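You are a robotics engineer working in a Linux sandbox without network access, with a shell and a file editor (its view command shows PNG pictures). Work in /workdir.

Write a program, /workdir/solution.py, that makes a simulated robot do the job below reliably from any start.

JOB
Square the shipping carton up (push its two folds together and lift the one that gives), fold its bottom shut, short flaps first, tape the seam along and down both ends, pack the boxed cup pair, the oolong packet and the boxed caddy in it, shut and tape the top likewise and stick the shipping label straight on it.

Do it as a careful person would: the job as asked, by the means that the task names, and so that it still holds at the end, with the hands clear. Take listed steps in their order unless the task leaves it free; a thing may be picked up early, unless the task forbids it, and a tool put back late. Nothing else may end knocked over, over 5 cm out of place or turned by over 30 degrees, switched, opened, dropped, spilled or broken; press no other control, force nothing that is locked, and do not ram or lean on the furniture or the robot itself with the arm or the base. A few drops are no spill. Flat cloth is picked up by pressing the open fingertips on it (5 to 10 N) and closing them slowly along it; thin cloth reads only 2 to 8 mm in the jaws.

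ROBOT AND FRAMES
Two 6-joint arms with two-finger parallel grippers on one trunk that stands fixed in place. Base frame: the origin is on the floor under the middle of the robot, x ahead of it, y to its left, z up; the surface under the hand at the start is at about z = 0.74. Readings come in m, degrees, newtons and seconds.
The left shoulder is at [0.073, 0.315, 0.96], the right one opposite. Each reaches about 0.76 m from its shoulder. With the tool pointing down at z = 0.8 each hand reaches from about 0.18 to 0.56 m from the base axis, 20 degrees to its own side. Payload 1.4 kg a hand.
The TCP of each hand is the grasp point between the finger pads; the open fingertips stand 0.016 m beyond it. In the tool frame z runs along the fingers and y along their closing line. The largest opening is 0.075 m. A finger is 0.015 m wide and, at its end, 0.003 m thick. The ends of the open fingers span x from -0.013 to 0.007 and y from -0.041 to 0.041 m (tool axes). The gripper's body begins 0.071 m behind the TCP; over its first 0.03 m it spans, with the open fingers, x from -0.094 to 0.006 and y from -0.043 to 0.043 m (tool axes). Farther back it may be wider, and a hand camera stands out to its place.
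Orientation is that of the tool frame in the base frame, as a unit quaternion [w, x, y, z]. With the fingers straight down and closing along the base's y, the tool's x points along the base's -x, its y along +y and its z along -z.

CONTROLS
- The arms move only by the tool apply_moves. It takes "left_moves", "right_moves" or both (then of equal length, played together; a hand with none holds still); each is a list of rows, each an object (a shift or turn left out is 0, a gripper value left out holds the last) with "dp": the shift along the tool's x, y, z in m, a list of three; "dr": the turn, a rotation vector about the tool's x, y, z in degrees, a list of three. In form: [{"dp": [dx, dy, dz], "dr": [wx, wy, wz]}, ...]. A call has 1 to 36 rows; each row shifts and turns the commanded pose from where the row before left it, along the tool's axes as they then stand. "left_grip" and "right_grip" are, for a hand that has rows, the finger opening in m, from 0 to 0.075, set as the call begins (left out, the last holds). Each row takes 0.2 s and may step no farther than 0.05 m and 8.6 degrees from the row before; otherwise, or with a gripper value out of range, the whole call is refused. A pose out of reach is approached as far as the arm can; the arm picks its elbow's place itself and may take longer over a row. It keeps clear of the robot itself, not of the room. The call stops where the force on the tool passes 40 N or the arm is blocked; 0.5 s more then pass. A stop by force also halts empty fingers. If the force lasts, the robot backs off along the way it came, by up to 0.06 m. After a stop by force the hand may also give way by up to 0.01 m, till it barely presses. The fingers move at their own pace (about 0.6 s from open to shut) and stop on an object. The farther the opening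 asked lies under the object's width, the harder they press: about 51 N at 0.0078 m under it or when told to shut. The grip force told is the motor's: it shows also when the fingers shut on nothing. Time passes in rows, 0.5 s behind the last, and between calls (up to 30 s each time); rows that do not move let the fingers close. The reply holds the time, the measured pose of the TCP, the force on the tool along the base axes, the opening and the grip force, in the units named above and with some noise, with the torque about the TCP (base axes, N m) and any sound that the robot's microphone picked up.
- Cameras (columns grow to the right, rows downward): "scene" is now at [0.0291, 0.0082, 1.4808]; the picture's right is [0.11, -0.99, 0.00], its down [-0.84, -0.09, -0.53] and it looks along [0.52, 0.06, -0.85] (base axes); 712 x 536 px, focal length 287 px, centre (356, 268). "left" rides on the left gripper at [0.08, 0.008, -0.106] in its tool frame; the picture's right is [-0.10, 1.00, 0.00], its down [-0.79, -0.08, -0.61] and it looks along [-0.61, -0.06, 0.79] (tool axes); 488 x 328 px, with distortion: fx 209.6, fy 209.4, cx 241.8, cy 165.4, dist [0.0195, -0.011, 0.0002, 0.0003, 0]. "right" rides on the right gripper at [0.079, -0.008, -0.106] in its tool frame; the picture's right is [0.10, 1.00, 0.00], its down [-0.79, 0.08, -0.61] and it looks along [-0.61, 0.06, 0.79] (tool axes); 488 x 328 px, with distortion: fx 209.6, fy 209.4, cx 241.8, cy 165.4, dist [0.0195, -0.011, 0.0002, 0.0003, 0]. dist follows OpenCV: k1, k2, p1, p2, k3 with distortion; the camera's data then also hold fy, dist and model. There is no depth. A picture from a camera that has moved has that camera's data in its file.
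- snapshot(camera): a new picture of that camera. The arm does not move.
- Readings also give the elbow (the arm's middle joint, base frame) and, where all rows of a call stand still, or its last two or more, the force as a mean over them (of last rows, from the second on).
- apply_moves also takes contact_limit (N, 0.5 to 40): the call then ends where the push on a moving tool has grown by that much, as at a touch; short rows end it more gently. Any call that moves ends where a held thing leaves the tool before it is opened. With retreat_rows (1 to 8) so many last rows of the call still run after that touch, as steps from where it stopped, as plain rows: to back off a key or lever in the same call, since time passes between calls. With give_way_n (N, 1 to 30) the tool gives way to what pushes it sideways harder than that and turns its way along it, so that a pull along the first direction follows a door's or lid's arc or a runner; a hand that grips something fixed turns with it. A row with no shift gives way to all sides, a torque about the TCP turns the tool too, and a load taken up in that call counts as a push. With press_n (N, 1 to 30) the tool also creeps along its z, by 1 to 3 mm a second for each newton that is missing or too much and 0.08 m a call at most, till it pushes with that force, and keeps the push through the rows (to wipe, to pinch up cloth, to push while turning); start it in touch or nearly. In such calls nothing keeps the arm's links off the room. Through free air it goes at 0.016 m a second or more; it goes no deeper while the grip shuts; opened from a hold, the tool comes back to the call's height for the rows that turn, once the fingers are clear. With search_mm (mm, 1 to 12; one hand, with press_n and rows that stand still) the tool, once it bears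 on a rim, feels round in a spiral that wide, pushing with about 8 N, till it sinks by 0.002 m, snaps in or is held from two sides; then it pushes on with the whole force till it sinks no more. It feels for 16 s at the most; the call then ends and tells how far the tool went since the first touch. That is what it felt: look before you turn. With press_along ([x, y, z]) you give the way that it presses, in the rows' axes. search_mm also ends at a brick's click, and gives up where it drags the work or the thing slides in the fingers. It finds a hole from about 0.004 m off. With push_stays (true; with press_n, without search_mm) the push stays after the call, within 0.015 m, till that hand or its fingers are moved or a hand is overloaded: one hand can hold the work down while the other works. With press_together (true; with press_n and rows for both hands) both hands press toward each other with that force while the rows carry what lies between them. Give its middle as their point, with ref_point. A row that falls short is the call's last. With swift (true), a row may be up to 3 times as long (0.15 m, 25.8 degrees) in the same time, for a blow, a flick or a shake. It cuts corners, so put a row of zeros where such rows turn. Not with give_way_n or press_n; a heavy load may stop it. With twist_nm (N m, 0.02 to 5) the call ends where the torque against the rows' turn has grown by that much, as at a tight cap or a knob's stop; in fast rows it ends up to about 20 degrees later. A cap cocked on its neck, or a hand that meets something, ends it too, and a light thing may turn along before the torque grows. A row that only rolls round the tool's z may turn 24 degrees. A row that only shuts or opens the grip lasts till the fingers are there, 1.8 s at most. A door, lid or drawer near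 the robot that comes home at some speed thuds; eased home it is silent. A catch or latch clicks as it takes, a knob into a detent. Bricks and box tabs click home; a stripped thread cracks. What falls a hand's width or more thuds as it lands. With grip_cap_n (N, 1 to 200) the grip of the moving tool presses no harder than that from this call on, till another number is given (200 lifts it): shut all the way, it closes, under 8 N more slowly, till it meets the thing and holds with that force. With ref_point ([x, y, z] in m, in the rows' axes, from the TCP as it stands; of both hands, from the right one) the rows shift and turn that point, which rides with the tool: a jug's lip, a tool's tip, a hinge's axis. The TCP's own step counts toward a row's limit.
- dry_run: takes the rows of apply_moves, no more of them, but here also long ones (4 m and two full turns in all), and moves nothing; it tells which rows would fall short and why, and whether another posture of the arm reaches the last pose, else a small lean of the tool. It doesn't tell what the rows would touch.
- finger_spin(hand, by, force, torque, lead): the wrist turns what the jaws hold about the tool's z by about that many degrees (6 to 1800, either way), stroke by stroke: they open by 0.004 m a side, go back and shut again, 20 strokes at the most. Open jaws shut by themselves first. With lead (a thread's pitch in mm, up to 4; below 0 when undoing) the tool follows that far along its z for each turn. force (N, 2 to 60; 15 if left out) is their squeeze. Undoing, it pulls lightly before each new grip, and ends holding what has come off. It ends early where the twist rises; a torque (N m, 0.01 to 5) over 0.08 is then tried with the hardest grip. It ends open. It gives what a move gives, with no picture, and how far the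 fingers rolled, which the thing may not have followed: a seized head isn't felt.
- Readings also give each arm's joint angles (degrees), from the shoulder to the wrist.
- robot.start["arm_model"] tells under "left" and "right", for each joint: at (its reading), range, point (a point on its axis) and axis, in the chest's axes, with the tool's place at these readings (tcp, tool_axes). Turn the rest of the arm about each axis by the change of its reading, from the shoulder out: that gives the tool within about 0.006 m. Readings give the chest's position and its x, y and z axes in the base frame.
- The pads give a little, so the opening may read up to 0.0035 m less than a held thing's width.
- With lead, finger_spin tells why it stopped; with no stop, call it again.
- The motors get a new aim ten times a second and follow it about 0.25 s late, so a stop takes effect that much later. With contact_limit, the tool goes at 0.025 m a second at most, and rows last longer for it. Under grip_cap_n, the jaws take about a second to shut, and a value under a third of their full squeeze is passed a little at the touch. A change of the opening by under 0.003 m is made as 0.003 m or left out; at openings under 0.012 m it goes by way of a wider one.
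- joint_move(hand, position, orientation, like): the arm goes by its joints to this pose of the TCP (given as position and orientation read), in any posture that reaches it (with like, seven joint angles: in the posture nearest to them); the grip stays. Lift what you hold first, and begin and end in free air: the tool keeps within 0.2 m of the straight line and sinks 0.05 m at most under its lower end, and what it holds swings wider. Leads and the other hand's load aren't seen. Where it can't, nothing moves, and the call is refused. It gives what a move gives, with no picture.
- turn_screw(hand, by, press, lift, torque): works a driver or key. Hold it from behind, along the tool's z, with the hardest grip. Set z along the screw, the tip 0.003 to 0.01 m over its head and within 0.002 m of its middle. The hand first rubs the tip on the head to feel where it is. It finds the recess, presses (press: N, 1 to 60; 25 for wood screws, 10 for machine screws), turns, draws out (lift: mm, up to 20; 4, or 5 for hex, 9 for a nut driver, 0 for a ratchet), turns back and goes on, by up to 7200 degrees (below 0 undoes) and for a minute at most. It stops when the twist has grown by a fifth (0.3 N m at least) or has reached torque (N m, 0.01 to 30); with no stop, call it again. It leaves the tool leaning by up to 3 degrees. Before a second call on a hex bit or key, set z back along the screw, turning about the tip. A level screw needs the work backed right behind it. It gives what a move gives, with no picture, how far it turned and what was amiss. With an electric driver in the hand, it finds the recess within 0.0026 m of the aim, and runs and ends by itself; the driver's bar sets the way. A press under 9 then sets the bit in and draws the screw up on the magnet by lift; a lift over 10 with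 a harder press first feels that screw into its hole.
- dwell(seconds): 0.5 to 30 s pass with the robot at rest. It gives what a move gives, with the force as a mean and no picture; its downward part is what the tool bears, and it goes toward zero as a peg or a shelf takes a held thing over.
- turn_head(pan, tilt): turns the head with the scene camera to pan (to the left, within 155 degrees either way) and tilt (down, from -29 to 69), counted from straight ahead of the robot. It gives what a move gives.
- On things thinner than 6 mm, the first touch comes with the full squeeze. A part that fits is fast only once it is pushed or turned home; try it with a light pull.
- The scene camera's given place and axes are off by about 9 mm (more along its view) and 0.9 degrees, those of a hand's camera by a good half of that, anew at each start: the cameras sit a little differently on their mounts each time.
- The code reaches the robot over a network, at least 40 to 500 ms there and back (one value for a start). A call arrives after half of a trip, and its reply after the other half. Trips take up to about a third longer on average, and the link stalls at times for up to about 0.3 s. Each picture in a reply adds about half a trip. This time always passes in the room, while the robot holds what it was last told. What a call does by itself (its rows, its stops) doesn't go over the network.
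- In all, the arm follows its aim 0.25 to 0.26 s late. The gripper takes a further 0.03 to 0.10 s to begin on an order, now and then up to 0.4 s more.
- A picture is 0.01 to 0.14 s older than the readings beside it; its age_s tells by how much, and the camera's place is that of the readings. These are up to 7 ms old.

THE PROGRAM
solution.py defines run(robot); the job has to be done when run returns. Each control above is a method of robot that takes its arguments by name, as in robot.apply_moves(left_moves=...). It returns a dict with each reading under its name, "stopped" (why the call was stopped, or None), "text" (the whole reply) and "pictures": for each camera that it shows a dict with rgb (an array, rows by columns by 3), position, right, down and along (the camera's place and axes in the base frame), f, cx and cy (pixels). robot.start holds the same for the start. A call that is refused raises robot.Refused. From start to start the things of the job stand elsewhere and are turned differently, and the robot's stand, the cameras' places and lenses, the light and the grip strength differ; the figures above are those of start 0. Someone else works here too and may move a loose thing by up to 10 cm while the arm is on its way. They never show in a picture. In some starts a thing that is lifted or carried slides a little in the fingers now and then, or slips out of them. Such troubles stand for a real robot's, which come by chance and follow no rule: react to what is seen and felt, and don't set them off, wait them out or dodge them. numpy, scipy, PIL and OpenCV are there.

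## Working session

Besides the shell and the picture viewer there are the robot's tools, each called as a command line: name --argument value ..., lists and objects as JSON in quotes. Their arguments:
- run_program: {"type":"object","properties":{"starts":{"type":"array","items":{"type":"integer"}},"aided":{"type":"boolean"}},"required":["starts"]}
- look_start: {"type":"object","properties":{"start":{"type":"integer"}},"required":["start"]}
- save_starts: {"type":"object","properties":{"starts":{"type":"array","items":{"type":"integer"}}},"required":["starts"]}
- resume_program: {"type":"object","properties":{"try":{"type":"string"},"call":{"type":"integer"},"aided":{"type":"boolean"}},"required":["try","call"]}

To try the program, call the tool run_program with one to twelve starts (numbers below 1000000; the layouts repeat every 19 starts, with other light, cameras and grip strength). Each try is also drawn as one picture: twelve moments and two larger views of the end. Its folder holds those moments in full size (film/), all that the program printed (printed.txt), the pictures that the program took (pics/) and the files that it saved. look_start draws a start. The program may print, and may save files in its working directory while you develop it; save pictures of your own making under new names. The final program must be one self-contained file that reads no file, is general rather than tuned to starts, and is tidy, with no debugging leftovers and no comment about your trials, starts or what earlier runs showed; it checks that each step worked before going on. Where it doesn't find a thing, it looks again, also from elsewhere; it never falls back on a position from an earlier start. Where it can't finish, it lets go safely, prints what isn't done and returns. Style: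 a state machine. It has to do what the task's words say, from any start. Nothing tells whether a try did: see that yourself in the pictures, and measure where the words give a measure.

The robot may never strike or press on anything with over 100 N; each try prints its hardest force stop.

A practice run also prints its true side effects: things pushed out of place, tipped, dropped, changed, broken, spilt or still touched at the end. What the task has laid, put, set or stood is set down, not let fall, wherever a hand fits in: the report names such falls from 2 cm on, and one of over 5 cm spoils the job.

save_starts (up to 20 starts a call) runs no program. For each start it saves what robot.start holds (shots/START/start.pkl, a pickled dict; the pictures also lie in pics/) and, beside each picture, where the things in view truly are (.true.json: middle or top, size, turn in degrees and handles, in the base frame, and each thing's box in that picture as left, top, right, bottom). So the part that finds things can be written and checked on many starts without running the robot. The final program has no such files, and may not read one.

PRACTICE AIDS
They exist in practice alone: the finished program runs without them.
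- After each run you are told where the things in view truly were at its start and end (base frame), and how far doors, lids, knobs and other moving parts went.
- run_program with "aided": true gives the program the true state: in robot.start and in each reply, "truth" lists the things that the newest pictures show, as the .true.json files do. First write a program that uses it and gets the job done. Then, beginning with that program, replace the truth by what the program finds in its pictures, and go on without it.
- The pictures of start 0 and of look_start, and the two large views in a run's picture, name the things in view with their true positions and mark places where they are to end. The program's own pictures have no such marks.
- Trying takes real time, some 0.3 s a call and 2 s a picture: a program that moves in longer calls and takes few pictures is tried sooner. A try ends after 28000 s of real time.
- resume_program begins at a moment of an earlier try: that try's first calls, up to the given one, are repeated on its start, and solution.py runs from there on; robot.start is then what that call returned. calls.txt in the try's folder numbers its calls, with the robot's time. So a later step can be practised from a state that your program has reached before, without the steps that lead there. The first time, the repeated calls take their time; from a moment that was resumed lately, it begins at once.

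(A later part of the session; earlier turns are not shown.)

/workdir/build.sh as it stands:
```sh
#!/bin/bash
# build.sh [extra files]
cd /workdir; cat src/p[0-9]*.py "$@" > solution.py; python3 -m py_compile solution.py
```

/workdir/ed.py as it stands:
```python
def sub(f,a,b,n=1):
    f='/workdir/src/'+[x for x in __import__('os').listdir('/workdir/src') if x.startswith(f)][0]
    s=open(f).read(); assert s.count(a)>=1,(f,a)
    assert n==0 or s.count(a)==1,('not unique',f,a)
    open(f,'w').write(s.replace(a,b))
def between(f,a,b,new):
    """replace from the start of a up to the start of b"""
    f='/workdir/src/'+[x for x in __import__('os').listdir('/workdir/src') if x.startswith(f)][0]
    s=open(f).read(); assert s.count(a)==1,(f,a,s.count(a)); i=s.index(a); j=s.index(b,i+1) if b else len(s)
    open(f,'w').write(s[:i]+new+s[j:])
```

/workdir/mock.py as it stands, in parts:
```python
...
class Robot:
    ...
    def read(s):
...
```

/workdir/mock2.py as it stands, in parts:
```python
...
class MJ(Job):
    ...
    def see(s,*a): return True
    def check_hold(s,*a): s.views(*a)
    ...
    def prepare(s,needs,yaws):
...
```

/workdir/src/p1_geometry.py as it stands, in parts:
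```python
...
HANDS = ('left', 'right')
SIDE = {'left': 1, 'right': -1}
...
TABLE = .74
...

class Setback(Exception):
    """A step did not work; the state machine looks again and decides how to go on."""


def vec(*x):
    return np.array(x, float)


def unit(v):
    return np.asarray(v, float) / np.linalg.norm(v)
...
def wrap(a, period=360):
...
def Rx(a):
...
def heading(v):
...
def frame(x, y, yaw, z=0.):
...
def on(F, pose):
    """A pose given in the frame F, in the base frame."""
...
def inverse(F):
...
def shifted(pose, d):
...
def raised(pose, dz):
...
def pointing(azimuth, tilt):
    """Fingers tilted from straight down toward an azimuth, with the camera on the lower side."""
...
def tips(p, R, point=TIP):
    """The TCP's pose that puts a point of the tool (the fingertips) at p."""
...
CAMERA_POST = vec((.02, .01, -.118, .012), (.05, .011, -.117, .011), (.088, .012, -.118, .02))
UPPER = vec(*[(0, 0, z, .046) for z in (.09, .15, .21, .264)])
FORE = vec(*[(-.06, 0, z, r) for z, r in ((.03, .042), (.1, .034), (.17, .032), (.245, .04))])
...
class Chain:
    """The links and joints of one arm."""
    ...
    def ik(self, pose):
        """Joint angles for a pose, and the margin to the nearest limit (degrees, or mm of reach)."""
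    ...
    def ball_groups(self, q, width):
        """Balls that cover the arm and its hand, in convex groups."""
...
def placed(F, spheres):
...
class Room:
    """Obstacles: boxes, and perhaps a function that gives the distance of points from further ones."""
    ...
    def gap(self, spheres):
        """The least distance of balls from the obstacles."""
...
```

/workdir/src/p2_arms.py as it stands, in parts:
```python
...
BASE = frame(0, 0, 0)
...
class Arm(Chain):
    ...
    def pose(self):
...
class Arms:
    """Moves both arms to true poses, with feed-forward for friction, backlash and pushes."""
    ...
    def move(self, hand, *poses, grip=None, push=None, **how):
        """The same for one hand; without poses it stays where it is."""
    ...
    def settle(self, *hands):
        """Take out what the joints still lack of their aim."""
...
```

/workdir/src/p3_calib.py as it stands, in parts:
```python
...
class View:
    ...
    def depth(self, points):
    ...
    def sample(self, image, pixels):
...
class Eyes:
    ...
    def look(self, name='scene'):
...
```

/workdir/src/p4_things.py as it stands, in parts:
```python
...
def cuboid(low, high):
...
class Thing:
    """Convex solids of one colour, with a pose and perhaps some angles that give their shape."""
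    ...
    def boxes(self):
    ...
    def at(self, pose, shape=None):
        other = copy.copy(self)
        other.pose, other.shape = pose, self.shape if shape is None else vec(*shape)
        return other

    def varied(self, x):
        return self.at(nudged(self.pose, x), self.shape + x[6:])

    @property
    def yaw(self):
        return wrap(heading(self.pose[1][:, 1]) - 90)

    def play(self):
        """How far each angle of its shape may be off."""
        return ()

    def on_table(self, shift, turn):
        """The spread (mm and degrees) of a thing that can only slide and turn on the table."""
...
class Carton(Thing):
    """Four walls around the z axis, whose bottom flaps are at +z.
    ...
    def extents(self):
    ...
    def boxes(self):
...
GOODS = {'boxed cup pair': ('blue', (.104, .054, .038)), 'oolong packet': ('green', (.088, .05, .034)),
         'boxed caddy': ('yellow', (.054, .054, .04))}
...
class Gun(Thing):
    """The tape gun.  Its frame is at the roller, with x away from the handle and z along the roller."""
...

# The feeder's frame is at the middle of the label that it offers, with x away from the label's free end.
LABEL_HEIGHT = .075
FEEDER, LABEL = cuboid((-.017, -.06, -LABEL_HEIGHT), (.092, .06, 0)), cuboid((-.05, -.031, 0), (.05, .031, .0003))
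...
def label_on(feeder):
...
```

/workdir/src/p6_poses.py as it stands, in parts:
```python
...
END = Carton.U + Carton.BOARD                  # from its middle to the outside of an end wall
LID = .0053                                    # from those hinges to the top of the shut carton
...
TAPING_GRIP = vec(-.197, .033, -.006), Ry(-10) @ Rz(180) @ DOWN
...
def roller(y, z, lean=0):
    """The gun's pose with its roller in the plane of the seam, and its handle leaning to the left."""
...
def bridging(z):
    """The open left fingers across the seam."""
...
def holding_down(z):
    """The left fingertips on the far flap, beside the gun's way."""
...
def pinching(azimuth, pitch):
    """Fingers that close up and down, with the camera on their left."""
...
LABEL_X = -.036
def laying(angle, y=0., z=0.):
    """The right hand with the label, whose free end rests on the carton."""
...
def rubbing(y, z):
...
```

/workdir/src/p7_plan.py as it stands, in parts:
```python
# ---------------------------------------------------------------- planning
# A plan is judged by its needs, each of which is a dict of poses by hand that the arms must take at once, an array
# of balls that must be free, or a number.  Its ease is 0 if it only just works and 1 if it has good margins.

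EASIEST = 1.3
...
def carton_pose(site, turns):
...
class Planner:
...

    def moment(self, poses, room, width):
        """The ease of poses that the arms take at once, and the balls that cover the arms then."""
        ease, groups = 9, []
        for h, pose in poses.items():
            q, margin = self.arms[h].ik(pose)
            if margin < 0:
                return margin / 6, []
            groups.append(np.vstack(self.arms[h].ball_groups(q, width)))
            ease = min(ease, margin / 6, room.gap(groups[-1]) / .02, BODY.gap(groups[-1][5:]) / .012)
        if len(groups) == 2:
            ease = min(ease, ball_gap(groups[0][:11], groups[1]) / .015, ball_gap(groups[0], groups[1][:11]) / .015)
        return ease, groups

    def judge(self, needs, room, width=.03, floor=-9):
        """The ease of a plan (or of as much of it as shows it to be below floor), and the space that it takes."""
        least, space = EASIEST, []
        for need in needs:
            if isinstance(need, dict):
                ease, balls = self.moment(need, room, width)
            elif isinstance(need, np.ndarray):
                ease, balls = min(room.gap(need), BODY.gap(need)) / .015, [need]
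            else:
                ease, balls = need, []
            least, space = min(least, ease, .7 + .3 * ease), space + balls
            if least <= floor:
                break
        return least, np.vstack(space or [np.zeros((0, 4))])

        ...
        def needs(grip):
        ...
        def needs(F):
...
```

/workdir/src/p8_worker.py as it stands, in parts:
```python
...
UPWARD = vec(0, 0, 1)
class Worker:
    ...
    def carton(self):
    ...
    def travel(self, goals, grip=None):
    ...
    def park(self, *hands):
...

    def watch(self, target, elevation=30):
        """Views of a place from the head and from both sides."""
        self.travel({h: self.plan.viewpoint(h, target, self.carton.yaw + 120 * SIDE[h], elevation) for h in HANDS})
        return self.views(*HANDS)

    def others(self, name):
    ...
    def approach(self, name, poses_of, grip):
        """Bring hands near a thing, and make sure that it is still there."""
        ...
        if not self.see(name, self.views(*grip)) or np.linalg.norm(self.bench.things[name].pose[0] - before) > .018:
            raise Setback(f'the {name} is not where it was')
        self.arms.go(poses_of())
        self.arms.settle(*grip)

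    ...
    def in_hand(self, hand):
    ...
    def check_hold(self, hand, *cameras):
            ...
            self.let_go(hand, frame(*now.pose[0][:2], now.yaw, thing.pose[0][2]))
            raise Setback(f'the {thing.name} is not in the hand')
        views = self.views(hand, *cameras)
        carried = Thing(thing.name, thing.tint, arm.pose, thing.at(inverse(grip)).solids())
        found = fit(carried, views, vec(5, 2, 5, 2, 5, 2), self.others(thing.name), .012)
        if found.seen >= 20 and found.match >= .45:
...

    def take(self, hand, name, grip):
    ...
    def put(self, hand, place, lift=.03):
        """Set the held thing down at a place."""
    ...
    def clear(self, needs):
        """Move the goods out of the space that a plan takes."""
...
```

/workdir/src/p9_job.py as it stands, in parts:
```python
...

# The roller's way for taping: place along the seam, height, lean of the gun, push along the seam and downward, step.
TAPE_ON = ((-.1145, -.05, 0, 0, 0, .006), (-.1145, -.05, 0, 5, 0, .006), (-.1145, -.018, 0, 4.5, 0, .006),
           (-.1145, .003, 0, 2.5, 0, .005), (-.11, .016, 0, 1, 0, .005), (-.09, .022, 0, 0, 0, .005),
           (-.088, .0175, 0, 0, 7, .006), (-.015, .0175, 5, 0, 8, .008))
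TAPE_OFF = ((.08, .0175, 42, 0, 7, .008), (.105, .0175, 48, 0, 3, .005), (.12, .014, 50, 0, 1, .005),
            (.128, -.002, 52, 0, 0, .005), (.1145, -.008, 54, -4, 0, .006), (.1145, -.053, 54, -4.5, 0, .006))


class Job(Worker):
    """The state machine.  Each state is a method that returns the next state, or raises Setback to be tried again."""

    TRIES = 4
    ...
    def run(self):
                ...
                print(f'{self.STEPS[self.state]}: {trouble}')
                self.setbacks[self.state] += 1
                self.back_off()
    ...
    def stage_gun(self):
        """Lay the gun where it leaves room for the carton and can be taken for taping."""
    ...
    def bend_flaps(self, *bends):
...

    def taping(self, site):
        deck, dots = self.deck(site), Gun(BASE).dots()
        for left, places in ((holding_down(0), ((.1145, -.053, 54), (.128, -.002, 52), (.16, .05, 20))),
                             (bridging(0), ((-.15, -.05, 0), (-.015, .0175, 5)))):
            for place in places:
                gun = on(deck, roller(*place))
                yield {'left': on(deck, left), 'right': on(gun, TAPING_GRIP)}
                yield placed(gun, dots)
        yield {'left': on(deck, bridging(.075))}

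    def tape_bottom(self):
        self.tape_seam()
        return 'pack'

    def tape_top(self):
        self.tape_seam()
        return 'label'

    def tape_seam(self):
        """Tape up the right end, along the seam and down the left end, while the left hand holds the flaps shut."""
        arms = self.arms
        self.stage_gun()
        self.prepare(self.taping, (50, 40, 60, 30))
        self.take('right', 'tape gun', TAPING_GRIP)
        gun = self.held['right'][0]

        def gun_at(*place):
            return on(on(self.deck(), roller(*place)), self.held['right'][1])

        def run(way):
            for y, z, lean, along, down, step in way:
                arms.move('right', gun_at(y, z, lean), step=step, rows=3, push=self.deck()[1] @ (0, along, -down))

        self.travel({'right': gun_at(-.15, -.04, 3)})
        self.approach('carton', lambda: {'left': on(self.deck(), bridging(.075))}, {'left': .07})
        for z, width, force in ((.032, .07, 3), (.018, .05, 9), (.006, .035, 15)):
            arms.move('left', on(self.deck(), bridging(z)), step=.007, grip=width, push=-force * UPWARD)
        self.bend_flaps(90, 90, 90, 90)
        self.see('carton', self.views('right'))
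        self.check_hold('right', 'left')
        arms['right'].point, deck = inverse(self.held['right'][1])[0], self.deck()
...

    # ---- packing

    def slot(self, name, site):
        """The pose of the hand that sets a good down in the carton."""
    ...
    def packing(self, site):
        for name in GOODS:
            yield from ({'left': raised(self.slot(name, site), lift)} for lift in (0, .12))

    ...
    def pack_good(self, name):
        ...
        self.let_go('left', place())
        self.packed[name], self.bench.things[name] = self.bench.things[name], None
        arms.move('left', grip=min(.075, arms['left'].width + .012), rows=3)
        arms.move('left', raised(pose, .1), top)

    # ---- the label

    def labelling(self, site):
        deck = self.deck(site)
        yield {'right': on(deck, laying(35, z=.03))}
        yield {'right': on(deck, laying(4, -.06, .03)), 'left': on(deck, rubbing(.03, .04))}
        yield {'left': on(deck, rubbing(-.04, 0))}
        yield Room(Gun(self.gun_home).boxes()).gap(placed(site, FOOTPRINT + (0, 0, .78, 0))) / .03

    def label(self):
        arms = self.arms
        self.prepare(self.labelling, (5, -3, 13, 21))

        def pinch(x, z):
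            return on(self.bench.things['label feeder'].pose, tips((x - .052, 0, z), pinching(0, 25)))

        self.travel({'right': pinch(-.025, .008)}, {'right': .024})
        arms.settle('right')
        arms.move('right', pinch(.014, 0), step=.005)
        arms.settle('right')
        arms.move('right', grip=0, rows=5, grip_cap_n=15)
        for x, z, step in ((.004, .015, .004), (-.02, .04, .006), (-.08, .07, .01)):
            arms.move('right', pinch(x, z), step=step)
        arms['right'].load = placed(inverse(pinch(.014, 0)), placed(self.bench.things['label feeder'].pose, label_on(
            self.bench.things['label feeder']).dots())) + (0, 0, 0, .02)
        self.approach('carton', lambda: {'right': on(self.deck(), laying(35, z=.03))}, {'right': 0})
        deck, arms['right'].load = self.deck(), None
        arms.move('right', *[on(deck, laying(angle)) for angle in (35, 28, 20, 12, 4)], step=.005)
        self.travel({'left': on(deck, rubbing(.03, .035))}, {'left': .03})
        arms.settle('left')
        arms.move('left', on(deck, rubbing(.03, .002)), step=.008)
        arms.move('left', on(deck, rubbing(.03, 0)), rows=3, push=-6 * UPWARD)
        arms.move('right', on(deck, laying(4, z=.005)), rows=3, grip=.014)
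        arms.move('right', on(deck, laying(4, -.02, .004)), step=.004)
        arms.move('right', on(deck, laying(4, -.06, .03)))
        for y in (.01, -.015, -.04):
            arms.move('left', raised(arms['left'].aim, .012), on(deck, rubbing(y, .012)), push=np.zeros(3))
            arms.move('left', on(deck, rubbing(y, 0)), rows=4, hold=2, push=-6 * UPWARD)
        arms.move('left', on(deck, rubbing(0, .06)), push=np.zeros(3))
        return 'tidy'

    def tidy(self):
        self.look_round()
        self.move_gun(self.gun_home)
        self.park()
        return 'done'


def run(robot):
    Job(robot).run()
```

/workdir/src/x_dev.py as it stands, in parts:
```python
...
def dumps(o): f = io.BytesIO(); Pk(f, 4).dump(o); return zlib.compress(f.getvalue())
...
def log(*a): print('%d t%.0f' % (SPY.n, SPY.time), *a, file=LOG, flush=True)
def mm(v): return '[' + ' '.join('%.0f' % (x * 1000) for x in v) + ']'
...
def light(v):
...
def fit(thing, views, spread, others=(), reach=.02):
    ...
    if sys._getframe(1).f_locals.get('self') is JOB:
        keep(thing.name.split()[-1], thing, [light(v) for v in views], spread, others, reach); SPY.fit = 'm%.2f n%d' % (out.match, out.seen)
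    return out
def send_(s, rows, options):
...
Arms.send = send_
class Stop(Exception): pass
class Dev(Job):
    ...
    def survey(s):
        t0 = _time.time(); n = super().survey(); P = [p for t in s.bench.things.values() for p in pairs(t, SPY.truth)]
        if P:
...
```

View /workdir/tmp/a.png

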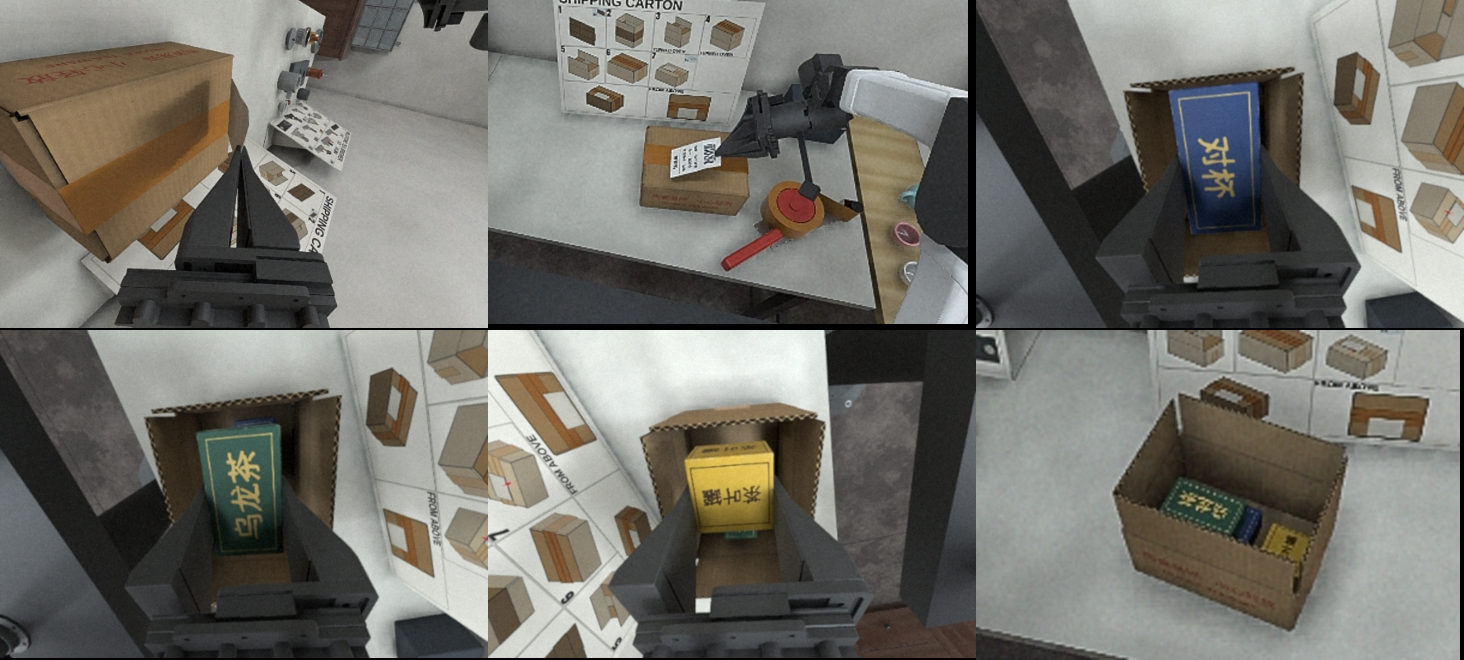

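```bash
cd /workdir; cat > e.py <<'E'
from ed import *
sub('p1','UPPER = vec(*[(0, 0, z, .046) for z in (.09, .15, .21, .264)])','UPPER = vec(*[(0, 0, z, r) for z, r in ((.09, .046), (.15, .046), (.21, .055), (.264, .058))])')
sub('p1','''class Setback(Exception):
    """A step did not work; the state machine looks again and decides how to go on."""
''','''class Setback(Exception):
    """A step did not work; the state machine looks again and decides how to go on."""
    weight = 1


class Mishap(Setback):
    """A thing was moved or has slipped, which says little about the step."""
    weight = .3
''')
sub('p7','''# A plan is judged by its needs, each of which is a dict of poses by hand that the arms must take at once, an array
# of balls that must be free, or a number.  Its ease is 0 if it only just works and 1 if it has good margins.''',
'''# A plan is judged by its needs.  Each is a dict of poses by hand that the arms must take at once, a thing that their
# links must then keep clear of, an array of balls that must be free, or a number.  Its ease is 0 if it only just
# works and 1 if it has good margins.''')
sub('p7','def moment(self, poses, room, width):','def moment(self, poses, room, width, work):')
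sub('p7','''BODY.gap(groups[-1][5:]) / .012)
''','''BODY.gap(groups[-1][5:]) / .012)
            if work:
                ease = min(ease, work.gap(groups[-1][:11]) / .015)
''')
sub('p7','''        least, space = EASIEST, []
        for need in needs:
            if isinstance(need, dict):
                ease, balls = self.moment(need, room, width)
''','''        least, space, work = EASIEST, [], None
        for need in needs:
            if isinstance(need, Thing):
                work = Room(need.boxes())
                continue
            if isinstance(need, dict):
                (ease, balls), work = self.moment(need, room, width, work), None
''')
sub('p8',"raise Setback(f'the {name} is not where it was')","raise Mishap(f'the {name} is not where it was')")
sub('p8',"raise Setback(f'the {thing.name} is not in the hand')","raise Mishap(f'the {thing.name} is not in the hand')")
sub('p8',"found = fit(carried, views, vec(5, 2, 5, 2, 5, 2), self.others(thing.name), .012)","found = fit(carried, views, vec(5, 2, 5, 2, 5, 2), () if thing.name in GOODS else self.others(thing.name), .012)")
sub('p9','self.setbacks[self.state] += 1','self.setbacks[self.state] += getattr(trouble, \'weight\', 1)')
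sub('p4','''    @property
    def flat(self):''','''    def near_side(self, view):
        """The walls and flaps that stand between a camera and the inside."""
        eye = on(inverse(self.pose), view.pose)[0]
        return Thing(self.name, self.tint, self.pose, [F[0] + cuboid(low, high) @ F[1].T for F, low, high in self.extents()
                                                       if (eye - F[0]) @ F[1][:, 0] > 0])

    @property
    def flat(self):''')
sub('p4','''# The feeder's frame''','''def tape_share(views, F, rows):
    """What share of some rows across a seam shows tape; F has its y along the seam and its z out of the face."""
    across, marks = vec(-.058, -.052, -.046, -.008, 0, .008, .046, .052, .058), np.full(len(rows), np.nan)
    points = F[0] + vec(*[[(x, y, 0) for x in across] for y in rows]) @ F[1].T
    for view in sorted(views, key=lambda v: unit(v.pose[0] - F[0]) @ F[1][:, 2] / v.depth(F[0])):
        if unit(view.pose[0] - F[0]) @ F[1][:, 2] > .25:
            pixels = view.pixels(points)
            r, _, b = view.sample((view.rgb / view.white).astype(np.float32), pixels).transpose(2, 0, 1)
            orange, inside = 1 - b / (r + .01), ((pixels > 2) & (pixels < vec(*view.hidden.shape[::-1]) - 3)).all((1, 2))
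            seen = inside & (view.sample(view.hidden.astype(np.float32), pixels).max(1) < .1)
            marks[seen] = (np.median(orange[:, 3:6], 1) - np.median(orange[:, abs(across) > .04], 1))[seen]
    marks = marks[~np.isnan(marks)]
    return (marks > .1).mean() if len(marks) else 0


# The feeder's frame''')
between('p9',"# The roller's way for taping","class Job",'''# The roller's way for taping: place along the seam, height, lean of the gun, push along the seam and downward, step.
TAIL = -.044
TAPE_ON = ((-.1145, TAIL, 0, 0, 0, .006), (-.1145, TAIL, 0, 5, 0, .006), (-.1145, -.018, 0, 4.5, 0, .006),
           (-.1145, .003, 0, 2.5, 0, .005), (-.11, .016, 0, 1, 0, .005), (-.09, .022, 0, 0, 0, .005),
           (-.088, .0175, 0, 0, 7, .006), (-.05, .0175, 2, 0, 8, .008), (-.015, .0175, 5, 0, 8, .008))
TAPE_OFF = ((.02, .0175, 18, 0, 7, .008), (.05, .0175, 30, 0, 7, .008), (.08, .0175, 42, 0, 7, .008),
            (.105, .0175, 48, 0, 3, .005), (.12, .014, 50, 0, 1, .005), (.128, -.002, 52, 0, 0, .005),
            (.1145, -.008, 54, -4, 0, .006), (.1145, -.028, 54, -4.5, 0, .006), (.1145, TAIL, 54, -4.5, 0, .006))


''')
between('p9',"    def taping(self, site):","    # ---- packing",'''    def taping(self, site):
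        deck, dots = self.deck(site), Gun(BASE).dots()
        for left, places in ((holding_down(0), ((.1145, TAIL, 54), (.128, -.002, 52), (.105, .0175, 48), (.16, .05, 20))),
                             (bridging(0), ((-.15, TAIL, 0), (-.015, .0175, 5)))):
            for place in places:
                gun = on(deck, roller(*place))
                yield Gun(gun)
                yield {'left': on(deck, left), 'right': on(gun, TAPING_GRIP)}
                yield placed(gun, dots)
        yield {'left': on(deck, bridging(.075))}

    def tape_bottom(self):
        self.tape_seam()
        return 'pack'

    def tape_top(self):
        self.tape_seam()
        return 'label'

    def tape_seam(self):
        """Tape up the right end, along the seam and down the left end, while the left hand holds the flaps shut."""
        arms, drift = self.arms, np.zeros(3)
        self.stage_gun()
        self.prepare(self.taping, (50, 40, 60, 30))
        self.take('right', 'tape gun', TAPING_GRIP)

        def gun_at(*place):
            return on(on(self.deck(), shifted(roller(*place), -drift)), self.held['right'][1])

        def run(way):
            """Wherever the roller does not press, its aim is moved against the way that it has drifted."""
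            for y, z, lean, along, down, step in way:
                free = vec(1, not along, not down)
                drift[:] *= free
                if not arms.move('right', gun_at(y, z, lean), step=step, rows=3, push=deck[1] @ (0, along, -down)):
                    raise Setback('the tape gun was stopped')
                off = on(inverse(deck), self.in_hand('right').pose)[0] - (0, y, z)
                drift[:] = np.clip(drift + .6 * free * off, -.012, .012)

        self.travel({'right': gun_at(-.15, -.04, 3)})
        self.approach('carton', lambda: {'left': on(self.deck(), bridging(.075))}, {'left': .07})
        for z, width, force in ((.032, .07, 3), (.018, .05, 9), (.006, .035, 15)):
            arms.move('left', on(self.deck(), bridging(z)), step=.007, grip=width, push=-force * UPWARD)
        self.bend_flaps(90, 90, 90, 90)
        self.see('carton', self.views('right'))
        self.check_hold('right', 'left')
        arms['right'].point, deck = inverse(self.held['right'][1])[0], self.deck()
        arms.move('right', gun_at(-.135, TAIL, 0))
        arms.settle('right')
        run(TAPE_ON)
        arms.move('left', shifted(arms['left'].aim, deck[1] @ (0, .02, .025)), push=np.zeros(3))
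        arms.move('left', (arms['left'].aim[0] + deck[1] @ (.05, 0, 0), on(deck, holding_down(0))[1]), on(deck, holding_down(.03)),
                  step=.025, grip=0)
        arms.settle('left')
        arms.move('left', on(deck, holding_down(.006)), step=.008)
        arms.move('left', rows=3, push=-13 * UPWARD)
        run(TAPE_OFF)
        for lean in (45, 37, 30, 24):
            arms.heard.clear()
            arms.move('right', gun_at(*TAPE_OFF[-1][:2], lean), turn=3, push=deck[1] @ (0, -3, 0))
            if 'snap' in arms.heard:
                break
        arms.move('right', gun_at(.15, -.04, lean), gun_at(.16, .05, 20), step=.01, push=np.zeros(3))
        arms.move('left', on(deck, holding_down(.05)), push=np.zeros(3))
        self.park('left')
        self.put('right', self.held['right'][0].pose)
        self.check_tape()

    def check_tape(self):
        views = self.watch(self.deck()[0], 35, 100)
        if not self.see('carton', views):
            raise Setback('the flaps are not shut')
        deck = self.deck()
        faces = {'the seam': (raised(deck, LID), np.arange(-.09, .1, .01))}
        for h in HANDS:
            faces[f'the {h} end'] = on(deck, (vec(0, SIDE[h] * END, 0), Rx(-90 * SIDE[h]))), SIDE[h] * np.arange(.004, .032, .003)
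        for name, face in faces.items():
            if tape_share(views, *face) < .85:
                raise Setback(f'tape is missing on {name}')
        self.carton.taped += 1

''')
sub('p8','''    def watch(self, target, elevation=30):''','''    def watch(self, target, elevation=30, azimuth=120):''')
sub('p8','self.carton.yaw + 120 * SIDE[h]','self.carton.yaw + azimuth * SIDE[h]')
sub('p9','''        for name in GOODS:
            yield from ({'left': raised(self.slot(name, site), lift)} for lift in (0, .12))''','''        for name, lift in itertools.product(GOODS, (0, .12)):
            yield self.carton.at(carton_pose(site, 3))
            yield {'left': raised(self.slot(name, site), lift)}''')
sub('p9','''        self.packed[name], self.bench.things[name] = self.bench.things[name], None
        arms.move('left', grip=min(.075, arms['left'].width + .012), rows=3)
        arms.move('left', raised(pose, .1), top)
''','''        arms.move('left', grip=min(.075, arms['left'].width + .012), rows=3)
        arms.move('left', raised(pose, .1), top)
        if not self.inside(name, self.eyes.look('left')):
            raise Mishap(f'the {name} is not in the carton')

    def inside(self, name, view):
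        """Whether a view shows a good in its place in the carton; it then counts as packed."""
        good = self.bench.things[name]
        coloured, visible = overlap(good, view, [self.carton.near_side(view)])
        if coloured > .45 and visible > .1:
            self.packed[name], self.bench.things[name] = good, None
        return name in self.packed
''')
between('p9',"    def label(self):","    def tidy(self):",'''    def label(self):
        self.prepare(self.labelling, (5, -3, 13, 21))
        self.stick_label(self.peel_label())
        label = Thing('label', 'white', on(self.deck(), frame(LABEL_X, 0, 90, LID)), [LABEL])
        views = self.watch(self.deck()[0], 50)
        self.see('carton', views)
        label = fit(label, views, label.on_table(15, 8))
        if label.match < .5 or abs(wrap(label.yaw - self.carton.yaw, 90)) > 5:
            print('not done: the label is not seen to lie straight on the carton')
        return 'tidy'

    def peel_label(self):
        """Pinch the label's free end and draw it off the feeder."""
        arms, label = self.arms, label_on(self.bench.things['label feeder'])

        def pinch(x, z):
            return on(label.pose, tips((x - .052, 0, z), pinching(0, 25)))

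        self.travel({'right': pinch(-.025, .008)}, {'right': .024})
        arms.settle('right')
        arms.move('right', pinch(.014, 0), step=.005)
        arms.settle('right')
        arms.move('right', grip=0, rows=5, grip_cap_n=15)
        for x, z, step in ((.004, .015, .004), (-.02, .04, .006), (-.08, .07, .01)):
            arms.move('right', pinch(x, z), step=step)
        if overlap(label.at(shifted(label.pose, .02 * label.pose[1][:, 0])), self.eyes.look())[0] > .45:
            raise Setback('the label has stayed on the feeder')
        return placed(on(inverse(pinch(.014, 0)), label.pose), label.dots()) + (0, 0, 0, .02)

    def stick_label(self, load):
        """Lay the label down from its free end, hold it with the left hand while the right lets go, and press it on."""
        arms = self.arms
        arms['right'].load = load
        self.travel({'right': on(self.deck(), laying(35, z=.03))})
        self.see('carton', self.views('right'))
        deck, arms['right'].load = self.deck(), None
        arms.move('right', on(deck, laying(35, z=.03)))
        arms.settle('right')
        arms.move('right', *[on(deck, laying(angle)) for angle in (35, 28, 20, 12, 4)], step=.005)
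        self.travel({'left': on(deck, rubbing(.03, .035))}, {'left': .03})
        arms.settle('left')
        arms.move('left', on(deck, rubbing(.03, .002)), step=.008)
        arms.move('left', on(deck, rubbing(.03, 0)), rows=3, push=-6 * UPWARD)
        arms.move('right', on(deck, laying(4, z=.005)), rows=3, grip=.014)
        arms.move('right', on(deck, laying(4, -.02, .004)), step=.004)
        arms.move('right', on(deck, laying(4, -.06, .03)))
        for y in (.01, -.015, -.04):
            arms.move('left', raised(arms['left'].aim, .012), on(deck, rubbing(y, .012)), push=np.zeros(3))
            arms.move('left', on(deck, rubbing(y, 0)), rows=4, hold=2, push=-6 * UPWARD)
        arms.move('left', on(deck, rubbing(0, .06)), push=np.zeros(3))

''')
# harness
sub('x_','''class Stop(Exception)''','''_share, _overlap = tape_share, overlap
def tape_share(views, F, rows):
    r = _share(views, F, rows); log('tape %.2f' % r); open('fit_%04d_tape.z' % SPY.n, 'wb').write(dumps(((JOB.carton, [light(v) for v in views], JOB.deck(), 0, 0), dict(SPY.truth), SPY.gauge))); return r
def overlap(thing, view, others=()):
    r = _overlap(thing, view, others)
    if sys._getframe(1).f_locals.get('self') is JOB: log('overlap', thing.name, '%.2f %.2f' % r)
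    return r
class Stop(Exception)''')
sub('x_',"SPY.fit = 'm%.2f n%d' % (out.match, out.seen)","""SPY.fit = 'm%.2f n%d' % (out.match, out.seen)
        if thing.name == 'label': log('label', SPY.fit, mm(on(inverse(JOB.deck()), out.pose)[0]), '%.1f' % wrap(out.yaw - JOB.carton.yaw, 90), SPY.truth.get('shipping label'))""")
sub('x_',"P = [p for t in s.bench.things.values() for p","P = [p for t in s.bench.things.values() if t.name != 'label feeder' for p")
E
python3 e.py; ./build.sh; cat mock2.py | head -70
```

```text
exec(open('/workdir/lay.py').read().split("if __name__")[0])
import traceback
class Mock:
    class Refused(Exception): pass
    def __init__(s,start):
        s.start=pickle.load(open(f'/workdir/shots/{start}/start.pkl','rb')); s.r={k:v for k,v in s.start.items() if k not in('pictures','arm_model')}
        s.cmd={h:Chain(h).fk(np.delete(s.start[h+'_joint angles'],2)) for h in HANDS}; s.calls=0; s.pics=0; s.r['text']=''; s.r['stopped']=None; s.said=set()
    def apply_moves(s,**k):
        s.calls+=1; n=set(); J=s.job
        for h in HANDS:
            rows=k.get(h+'_moves')
            if h+'_grip' in k: assert rows and 0<=k[h+'_grip']<=.075; s.r[h+'_width']=k[h+'_grip'] if k[h+'_grip'] or 'grip_cap_n' not in k else .03
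            if not rows: continue
            n.add(len(rows)); assert 0<len(rows)<=36; a=J.arms[h]
            for r in rows:
                assert np.linalg.norm(r['dp'])<=.05 and np.linalg.norm(r['dr'])<=8.6
                s.cmd[h]=on(s.cmd[h],(np.array(r['dp']),rotmat(r['dr'])))
            q=a.ik(a.aim)[0]; s.r[h+'_joint angles']=list(np.insert(q-a.error(q),2,0))
        assert len(n)==1; s.r['time']+=.2*n.pop()+.8
        return dict(s.r)
    def dwell(s,seconds): s.r['time']+=seconds; s.calls+=1; return dict(s.r)
def mock_bench(k):
    T=layout(k); B=Bench.__new__(Bench); L=vec(*T['shipping label']['centre']) if 'shipping label' in T else {0:vec(.63,-.34,.815),3:vec(.58,-.24,.815)}[k]
    B.things={}
    g=T.get('red tape gun',dict(centre=[L[0]-.2,L[1]+.05,.769],yaw=0)); B.things['tape gun']=Gun(on(frame(*g['centre'][:2],g['yaw'],.769),frame(.1415,-.0505,0)))
    for n,(tint,size) in GOODS.items():
        size=vec(*size); B.things[n]=Thing(n,tint,frame(*T[n]['centre'][:2],T[n]['yaw'],TABLE+size[2]/2),[cuboid(-size/2,size/2)])
    c=T.get('shipping carton',dict(centre=[.32,-.03,.74],yaw=-90)); psi=c['yaw']+90; p=vec(*c['centre'])+Rz(psi)@vec(0,-.07,0)
    B.things['carton']=Carton((vec(p[0],p[1],.746),Rz(psi)@Ry(-90)))
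    F=frame(L[0],L[1],0,.815); B.things['label feeder']=Thing('label feeder','dark',F,[FEEDER])
    B.fixed=[box(F,(.11,-2,-1),(.3,2,1)),box((vec(L[0]-.02,L[1],TABLE),Ry(18)),(-.003,.2,0),(.05,.66,.31)),box((vec(L[0]-.02,L[1],TABLE),Ry(18)),(-.003,.8,0),(.05,1.3,.31))]
    B.inside=np.minimum(np.minimum(GRID[...,0]-L[0]+.38,GRID[...,1]-L[1]+.1),L[0]-GRID[...,0])
    cl=(B.inside<0)&(abs(GRID[...,1])>.5)|((GRID[...,1]>L[1]+.82)&(GRID[...,0]<L[0]-.1)&(B.inside>.03))
    B.free=ndimage.distance_transform_edt(~cl)*CELL
    return B
V=int(os.environ.get('V',0))
class MJ(Job):
    def views(s,*h): s.arms.robot.pics+=1+len(h); return []
    def see(s,*a): return True
    def check_hold(s,*a): s.views(*a)
    def survey(s):
        s.bench=s.B; s.plan=Planner(s.eyes,s.bench); s.gun_home,s.gun_rest=s.bench.things['tape gun'].pose,s.plan.gun_rest(); s.say('rest',s.gun_rest[0],round(heading(s.gun_rest[1][:,0]))); return 'square'
    def say(s,*a):
        if V: print('  ',s.state,*a)
    def prepare(s,needs,yaws):
        t=time.time(); super().prepare(needs,yaws); e=s.plan.judge(needs(s.site),s.bench.room('carton',*GOODS))[0]
        s.log.append('%s(%.2f,%.2f,%d)%.1f'%(needs.__name__[:4],*s.site[0][:2],round(s.carton.yaw),e)); s.say(s.log[-1],round(time.time()-t,1))
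    def slide(s,site): s.log.append('>'); super().slide(site)
    def move_aside(s,name,f): s.log.append('['+name[-4:]+']'); super().move_aside(name,f); s.say(name,s.bench.things[name].pose[0])
_play=Arms.play
def play(s,paths,*a,**k):
    J=s.robot.job
    if J.bench:
        room=J.bench.room('carton'); name=[f.name for f in traceback.extract_stack() if f.name not in('go','move','play','stay','settle','<module>','run','travel','park')][-1]
        for i in range(0,len(next(iter(paths.values()))),2):
            B={h:s[h].balls(s[h].ik(paths[h][i] if h in paths else s[h].aim)[0]) for h in HANDS}
            for h in paths:
                for what,g in(('room',room.gap(B[h])),('body',BODY.gap(B[h][5:])),('arm',ball_gap(B[h],B[OTHER[h]])),('joint',s[h].ik(paths[h][i])[1]/1000)):
                    key=(J.state,name,h[0],what)
                    if g<0 and not(name in('take','put') and what=='room' and g>-.018): J.hits[key]=min(J.hits.get(key,0),round(g*1000))
    return _play(s,paths,*a,**k)
Arms.play=play
if __name__=='__main__':
    for st in map(int,sys.argv[1:]):
        t=time.time(); m=Mock(st); J=m.job=MJ(m); J.B=mock_bench(st); J.log=[]; J.hits={}; J.TRIES=1
        try: J.run()
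        except Exception: traceback.print_exc()
        print(st,' '.join(J.log),'| calls',m.calls,'pics',m.pics,'sim',round(m.r['time']),'cpu',round(time.time()-t)); print('    ',' '.join('%s:%d'%('/'.join(k),v) for k,v in J.hits.items()))
```

```bash
cd /workdir; python3 - <<'E'
s=open('mock2.py').read()
s=s.replace("    def check_hold(s,*a): s.views(*a)\n","""    def check_hold(s,*a): s.views(*a)
    def check_tape(s): s.watch(s.deck()[0],35,100); s.carton.taped+=1
    def inside(s,name,view): s.packed[name],s.bench.things[name]=s.bench.things[name],None; return True
""")
s=s.replace("_play=Arms.play","""Eyes.look=lambda s,*a:None
def overlap(*a): return 0,0
def fit(t,*a): t.match=1; return t
_play=Arms.play""")
open('mock2.py','w').write(s)
E
nproc; for k in 2 17 1 4 5 6 8 9; do (python3 mock2.py $k > tmp/m$k.txt 2>&1 &) ; done; sleep 45; cat tmp/m{2,17,1,4,5,6,8,9}.txt | cut -c1-420
```

```text
2
packing: a pose is out of the left arm's reach
not done: packing, folding the top, taping the top, labelling, putting the tape gun back
4 > squa(0.47,-0.00,8)1.0 grip(0.46,0.06,8)1.3 fold(0.48,0.06,0)1.3 > tapi(0.51,-0.02,60)1.3 > grip(0.54,0.01,0)1.3 [cket] grip(0.56,-0.00,0)1.1 [cket] > pack(0.53,0.19,-30)-0.1 [pair] pack(0.53,0.19,-30)-0.1 pack(0.53,0.19,-30)-0.1 [addy] | calls 320 pics 141 sim 788 cpu 39
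     pack/pack_good/l/room:-14 pack/pack_good/l/joint:-9
taping the bottom: there is no free way for the arm
not done: taping the bottom, packing, folding the top, taping the top, labelling, putting the tape gun back
6 [pair] [cket] squa(0.32,-0.10,-4)1.1 grip(0.33,-0.03,-4)1.3 fold(0.35,-0.00,0)1.3 > tapi(0.35,-0.20,50)1.1 | calls 146 pics 62 sim 347 cpu 33
     
```

```bash
cd /workdir; sleep 30; cat tmp/m{2,17,1,5,8,9}.txt | cut -c1-420; cat lay.py | head -30; cat grid.py | head -40
```

```text
labelling: there is no free way for the arm
not done: labelling, putting the tape gun back
2 [cket] squa(0.45,0.04,0)1.1 grip(0.45,0.11,0)1.3 fold(0.45,0.06,0)1.3 > tapi(0.42,-0.08,50)1.3 > grip(0.50,-0.12,0)1.3 grip(0.47,0.03,0)0.9 > pack(0.50,0.19,-30)-0.2 [pair] pack(0.50,0.19,-30)-0.2 [cket] pack(0.50,0.19,-30)-0.2 [addy] > fold(0.47,0.15,8)1.3 > tapi(0.42,-0.05,50)1.3 > labe(0.42,-0.05,5)1.3 | calls 463 pics 181 sim 1155 cpu 52
     pack/pack_good/l/room:-14
labelling: there is no free way for the arm
not done: labelling, putting the tape gun back
17 [cket] [addy] > squa(0.41,0.07,0)1.3 grip(0.41,0.14,0)1.3 fold(0.41,0.06,0)1.3 > tapi(0.41,-0.14,50)1.3 > grip(0.44,-0.11,10)1.3 grip(0.42,0.06,0)1.1 > pack(0.44,0.19,-30)-0.2 [pair] pack(0.44,0.19,-30)-0.2 [cket] pack(0.44,0.19,-30)-0.2 > fold(0.44,0.15,8)1.3 > tapi(0.41,-0.08,50)1.2 > labe(0.41,-0.08,5)1.3 | calls 473 pics 185 sim 1178 cpu 53
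     pack/pack_good/l/room:-14
packing: a pose is out of the left arm's reach
not done: packing, folding the top, taping the top, labelling, putting the tape gun back
1 [cket] squa(0.44,-0.07,14)1.0 grip(0.43,-0.01,14)1.1 fold(0.42,-0.00,0)1.3 > tapi(0.47,-0.09,50)1.2 > grip(0.47,-0.09,10)1.3 grip(0.47,-0.09,10)1.1 [cket] > pack(0.51,0.13,-30)-0.3 [pair] pack(0.51,0.13,-30)-0.3 pack(0.51,0.13,-30)-0.3 [addy] | calls 309 pics 137 sim 764 cpu 46
     pack/pack_good/l/room:-14 pack/pack_good/l/joint:-13
labelling: there is no free way for the arm
not done: labelling, putting the tape gun back
5 [pair] > squa(0.42,0.07,0)1.2 grip(0.42,0.14,0)1.3 fold(0.42,0.06,0)1.3 > tapi(0.47,-0.02,60)1.3 > grip(0.48,-0.02,10)1.3 grip(0.48,-0.02,10)1.0 > pack(0.50,0.16,-30)-0.2 pack(0.50,0.16,-30)-0.2 [cket] pack(0.50,0.16,-30)-0.2 [addy] > fold(0.48,0.15,8)1.3 > tapi(0.47,-0.08,50)1.3 > labe(0.48,-0.03,5)1.3 | calls 463 pics 177 sim 1150 cpu 52
     pack/pack_good/l/room:-14 pack/approach/l/room:-1 pack/take/l/room:-23 pack/pack_good/l/joint:-1 fold_top/look_round/l/joint:-2
labelling: there is no free way for the arm
not done: labelling, putting the tape gun back
8 [pair] [cket] > squa(0.38,0.07,8)1.3 grip(0.37,0.14,8)1.3 fold(0.36,0.06,0)1.3 > tapi(0.41,-0.08,50)1.3 > grip(0.44,-0.09,10)1.3 grip(0.42,0.07,0)1.1 > pack(0.44,0.19,-30)-0.2 pack(0.44,0.19,-30)-0.2 pack(0.44,0.19,-30)-0.2 > fold(0.42,0.15,8)1.3 > tapi(0.41,-0.03,50)1.2 > labe(0.41,-0.03,5)1.3 | calls 443 pics 169 sim 1107 cpu 50
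     pack/pack_good/l/room:-14
the carton is packed, taped and labelled
9 [pair] [cket] squa(0.43,-0.09,8)1.0 grip(0.42,-0.02,8)1.3 fold(0.42,-0.02,0)1.3 > tapi(0.42,-0.08,50)1.3 > grip(0.44,-0.08,0)1.3 grip(0.44,-0.08,0)0.9 > pack(0.38,0.01,-20)-0.5 pack(0.38,0.01,-20)-0.5 [addy] > pack(0.51,0.19,-30)-0.1 > fold(0.45,0.06,0)1.3 > tapi(0.42,-0.11,50)1.3 > labe(0.42,-0.11,5)1.3 | calls 469 pics 189 sim 1153 cpu 53
     pack/pack_good/l/room:-14 pack/pack_good/l/joint:-2 fold_top/look_round/l/joint:-3
exec(open('/workdir/load.py').read())
def layout(k):
    T={}
    for f in glob.glob(f'/workdir/shots/{k}/pics/*.true.json'):
        for t in json.load(open(f))['things']: T[t['name']]=t
    return T
if __name__=='__main__':
  ims=[]
  for k in range(19):
    T=layout(k); im=np.full((270,400,3),255,np.uint8); px=lambda p:(int(210-p[1]*340),int(310-p[0]*340))
    def rect(c,s,yaw,col):
        P=[vec(*c[:2],0)+Rz(yaw)@vec(a*s[0]/2,b*s[1]/2,0) for a,b in((1,1),(1,-1),(-1,-1),(-1,1))]
        cv2.polylines(im,[np.array([px(p) for p in P])],True,col,1)
    o=f'{k:2d}'
    for n,t in T.items():
        if n=='shipping carton':
            psi=t['yaw']+90; c=vec(*t['centre'])+Rz(psi)@vec(0,-.07,0); rect(c,(.24,.34),psi,(0,120,200)); o+=f' carton {c[0]:.3f} {c[1]:.3f} {psi:.0f}'
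        elif 'shipping carton' in n or 'size' not in t: pass
        else:
            col={'boxed cup pair':(255,0,0),'oolong packet':(0,160,0),'boxed caddy':(0,200,230),'red tape gun':(0,0,255)}.get(n,(90,90,90))
            rect(t['centre'],t['size'],t['yaw'],col)
    for n in('shipping label','red tape gun','boxed cup pair','oolong packet','boxed caddy','carton leaflet'):
        t=T.get(n); o+=' | '+(f"{t['centre'][0]:.2f} {t['centre'][1]:.2f} {t['yaw']:4.0f}" if t else ' '*14)
    print(o)
    if 'shipping label' in T:
        L=T['shipping label']['centre']; cv2.line(im,px((L[0]-.38,.6)),px((L[0]-.38,L[1]-.1)),(0,0,0),1); cv2.line(im,px((L[0]-.38,L[1]-.1)),px((L[0]+.1,L[1]-.1)),(0,0,0),1)
        cv2.line(im,px((L[0]-.02,L[1]+.22)),px((L[0]-.02,L[1]+.64)),(200,0,200),1)
    cv2.line(im,px((.178,.56)),px((.178,-.56)),(200,200,200),1); cv2.circle(im,px((.4,0)),2,(0,0,0),-1)
    cv2.putText(im,str(k),(5,20),0,.7,(0,0,0),2); ims.append(cv2.copyMakeBorder(im,1,0,1,0,0))
  ims.append(ims[0]*0)
import sys,cv2,numpy as np
# grid.py out cols scale files...
out,cols,sc=sys.argv[1],int(sys.argv[2]),float(sys.argv[3]); ims=[]
for f in sys.argv[4:]:
    crop=None
    if ':' in f: f,c=f.split(':'); crop=list(map(int,c.split(',')))
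    im=cv2.imread(f)
    if im is None: continue
    if crop: im=im[crop[1]:crop[3],crop[0]:crop[2]]
    im=cv2.resize(im,None,fx=sc,fy=sc,interpolation=cv2.INTER_CUBIC if sc>1 else cv2.INTER_AREA)
    cv2.putText(im,f.split('/')[-1][:-4],(3,14),0,.5,(0,255,255),1); ims.append(im)
H=max(i.shape[0] for i in ims);W=max(i.shape[1] for i in ims)
ims=[cv2.copyMakeBorder(i,0,H-i.shape[0],0,W-i.shape[1],0) for i in ims]
while len(ims)%cols: ims.append(ims[0]*0)
cv2.imwrite(out,np.vstack([np.hstack(ims[i:i+cols]) for i in range(0,len(ims),cols)]))
```

```bash
cd /workdir; cat > t.py <<'E'
exec(open('ck.py').read())
a=Chain('left'); C=Carton(BASE).at(BASE,[90]*5+[0]*4)
for site in (frame(.40,.115,-11),frame(.42,.05,-20),frame(.42,.1,10),frame(.45,0,0)):
  R=Room(C.at(carton_pose(site,3)).boxes()); print(site[0],round(heading(site[1][:,0])))
  for az in (-90,90):
    for dz in (.002,.008):
      res=[]
      for tilt in range(-22,-3,2):
        for u in np.arange(.02,.075,.005):
          for v in (0,-.006):
            q,m=a.ik(on(site,(vec(v,-u*np.sign(az),TABLE+.007+.038+dz),pointing(az,tilt)))); G=a.ball_groups(q,.066)
            g=[R.gap(x) for x in (G[2],G[3],G[4],G[5],G[6])]; res.append((min(g),tilt,u,v,round(m),np.round(np.array(g)*1000)))
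      res.sort(key=lambda r:-r[0]); print('  ',az,dz,*['%d %.3f %.3f m%d %s;'%r[1:] for r in (res[0],max([r for r in res if r[2]<.051],key=lambda r:r[0]))])
E
python3 t.py
```

```text
[0.4   0.115 0.   ] -11
   -90 0.002 -12 0.020 -0.006 m40 [ 3. 12. 15.  3.  3.]; -12 0.020 -0.006 m40 [ 3. 12. 15.  3.  3.];
   -90 0.008 -12 0.020 0.000 m38 [ 6. 12.  9.  9.  7.]; -12 0.020 0.000 m38 [ 6. 12.  9.  9.  7.];
   90 0.002 -14 0.065 0.000 m13 [ 4. 23.  9.  9.  4.]; -16 0.030 -0.006 m18 [ 3. 17.  3. 15.  5.];
   90 0.008 -14 0.025 0.000 m19 [ 8. 14.  9.  9.  8.]; -14 0.025 0.000 m19 [ 8. 14.  9.  9.  8.];
[0.42 0.05 0.  ] -20
   -90 0.002 -12 0.020 -0.006 m32 [ 4. 12. 15.  3.  3.]; -12 0.020 -0.006 m32 [ 4. 12. 15.  3.  3.];
   -90 0.008 -12 0.060 0.000 m34 [ 6. 23.  9.  9.  7.]; -12 0.020 0.000 m30 [ 6. 12.  9.  9.  7.];
   90 0.002 -14 0.065 0.000 m15 [ 4. 23.  9.  9.  4.]; -14 0.025 -0.006 m20 [ 5. 14.  3. 15.  4.];
   90 0.008 -14 0.065 0.000 m15 [ 9. 23.  9.  9.  8.]; -14 0.025 0.000 m21 [ 8. 14.  9.  9.  8.];
[0.42 0.1  0.  ] 10
   -90 0.002 -14 0.065 -0.006 m33 [ 7. 17. 15.  3.  4.]; -6 0.050 0.000 m38 [12. 23.  9.  9.  2.];
   -90 0.008 -12 0.060 0.000 m33 [ 8. 23.  9.  9.  7.]; -6 0.050 0.000 m37 [17. 23.  9.  9.  4.];
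   90 0.002 -16 0.025 0.000 m-5 [ 9. 12.  9.  9.  9.]; -16 0.025 0.000 m-5 [ 9. 12.  9.  9.  9.];
   90 0.008 -22 0.055 0.000 m-7 [10. 23.  9.  9.  9.]; -18 0.035 0.000 m-5 [13. 20.  9.  9. 11.];
[0.45 0.   0.  ] 0
   -90 0.002 -16 0.070 -0.006 m13 [ 4. 17. 15.  3.  5.]; -6 0.050 -0.006 m22 [16. 17. 15.  3.  2.];
   -90 0.008 -12 0.060 0.000 m13 [ 8. 23.  9.  9.  7.]; -6 0.050 0.000 m19 [17. 23.  9.  9.  4.];
   90 0.002 -16 0.025 0.000 m-4 [ 9. 12.  9.  9.  9.]; -16 0.025 0.000 m-4 [ 9. 12.  9.  9.  9.];
   90 0.008 -22 0.045 0.000 m-6 [ 9. 23.  9.  9. 13.]; -22 0.045 0.000 m-6 [ 9. 23.  9.  9. 13.];
```

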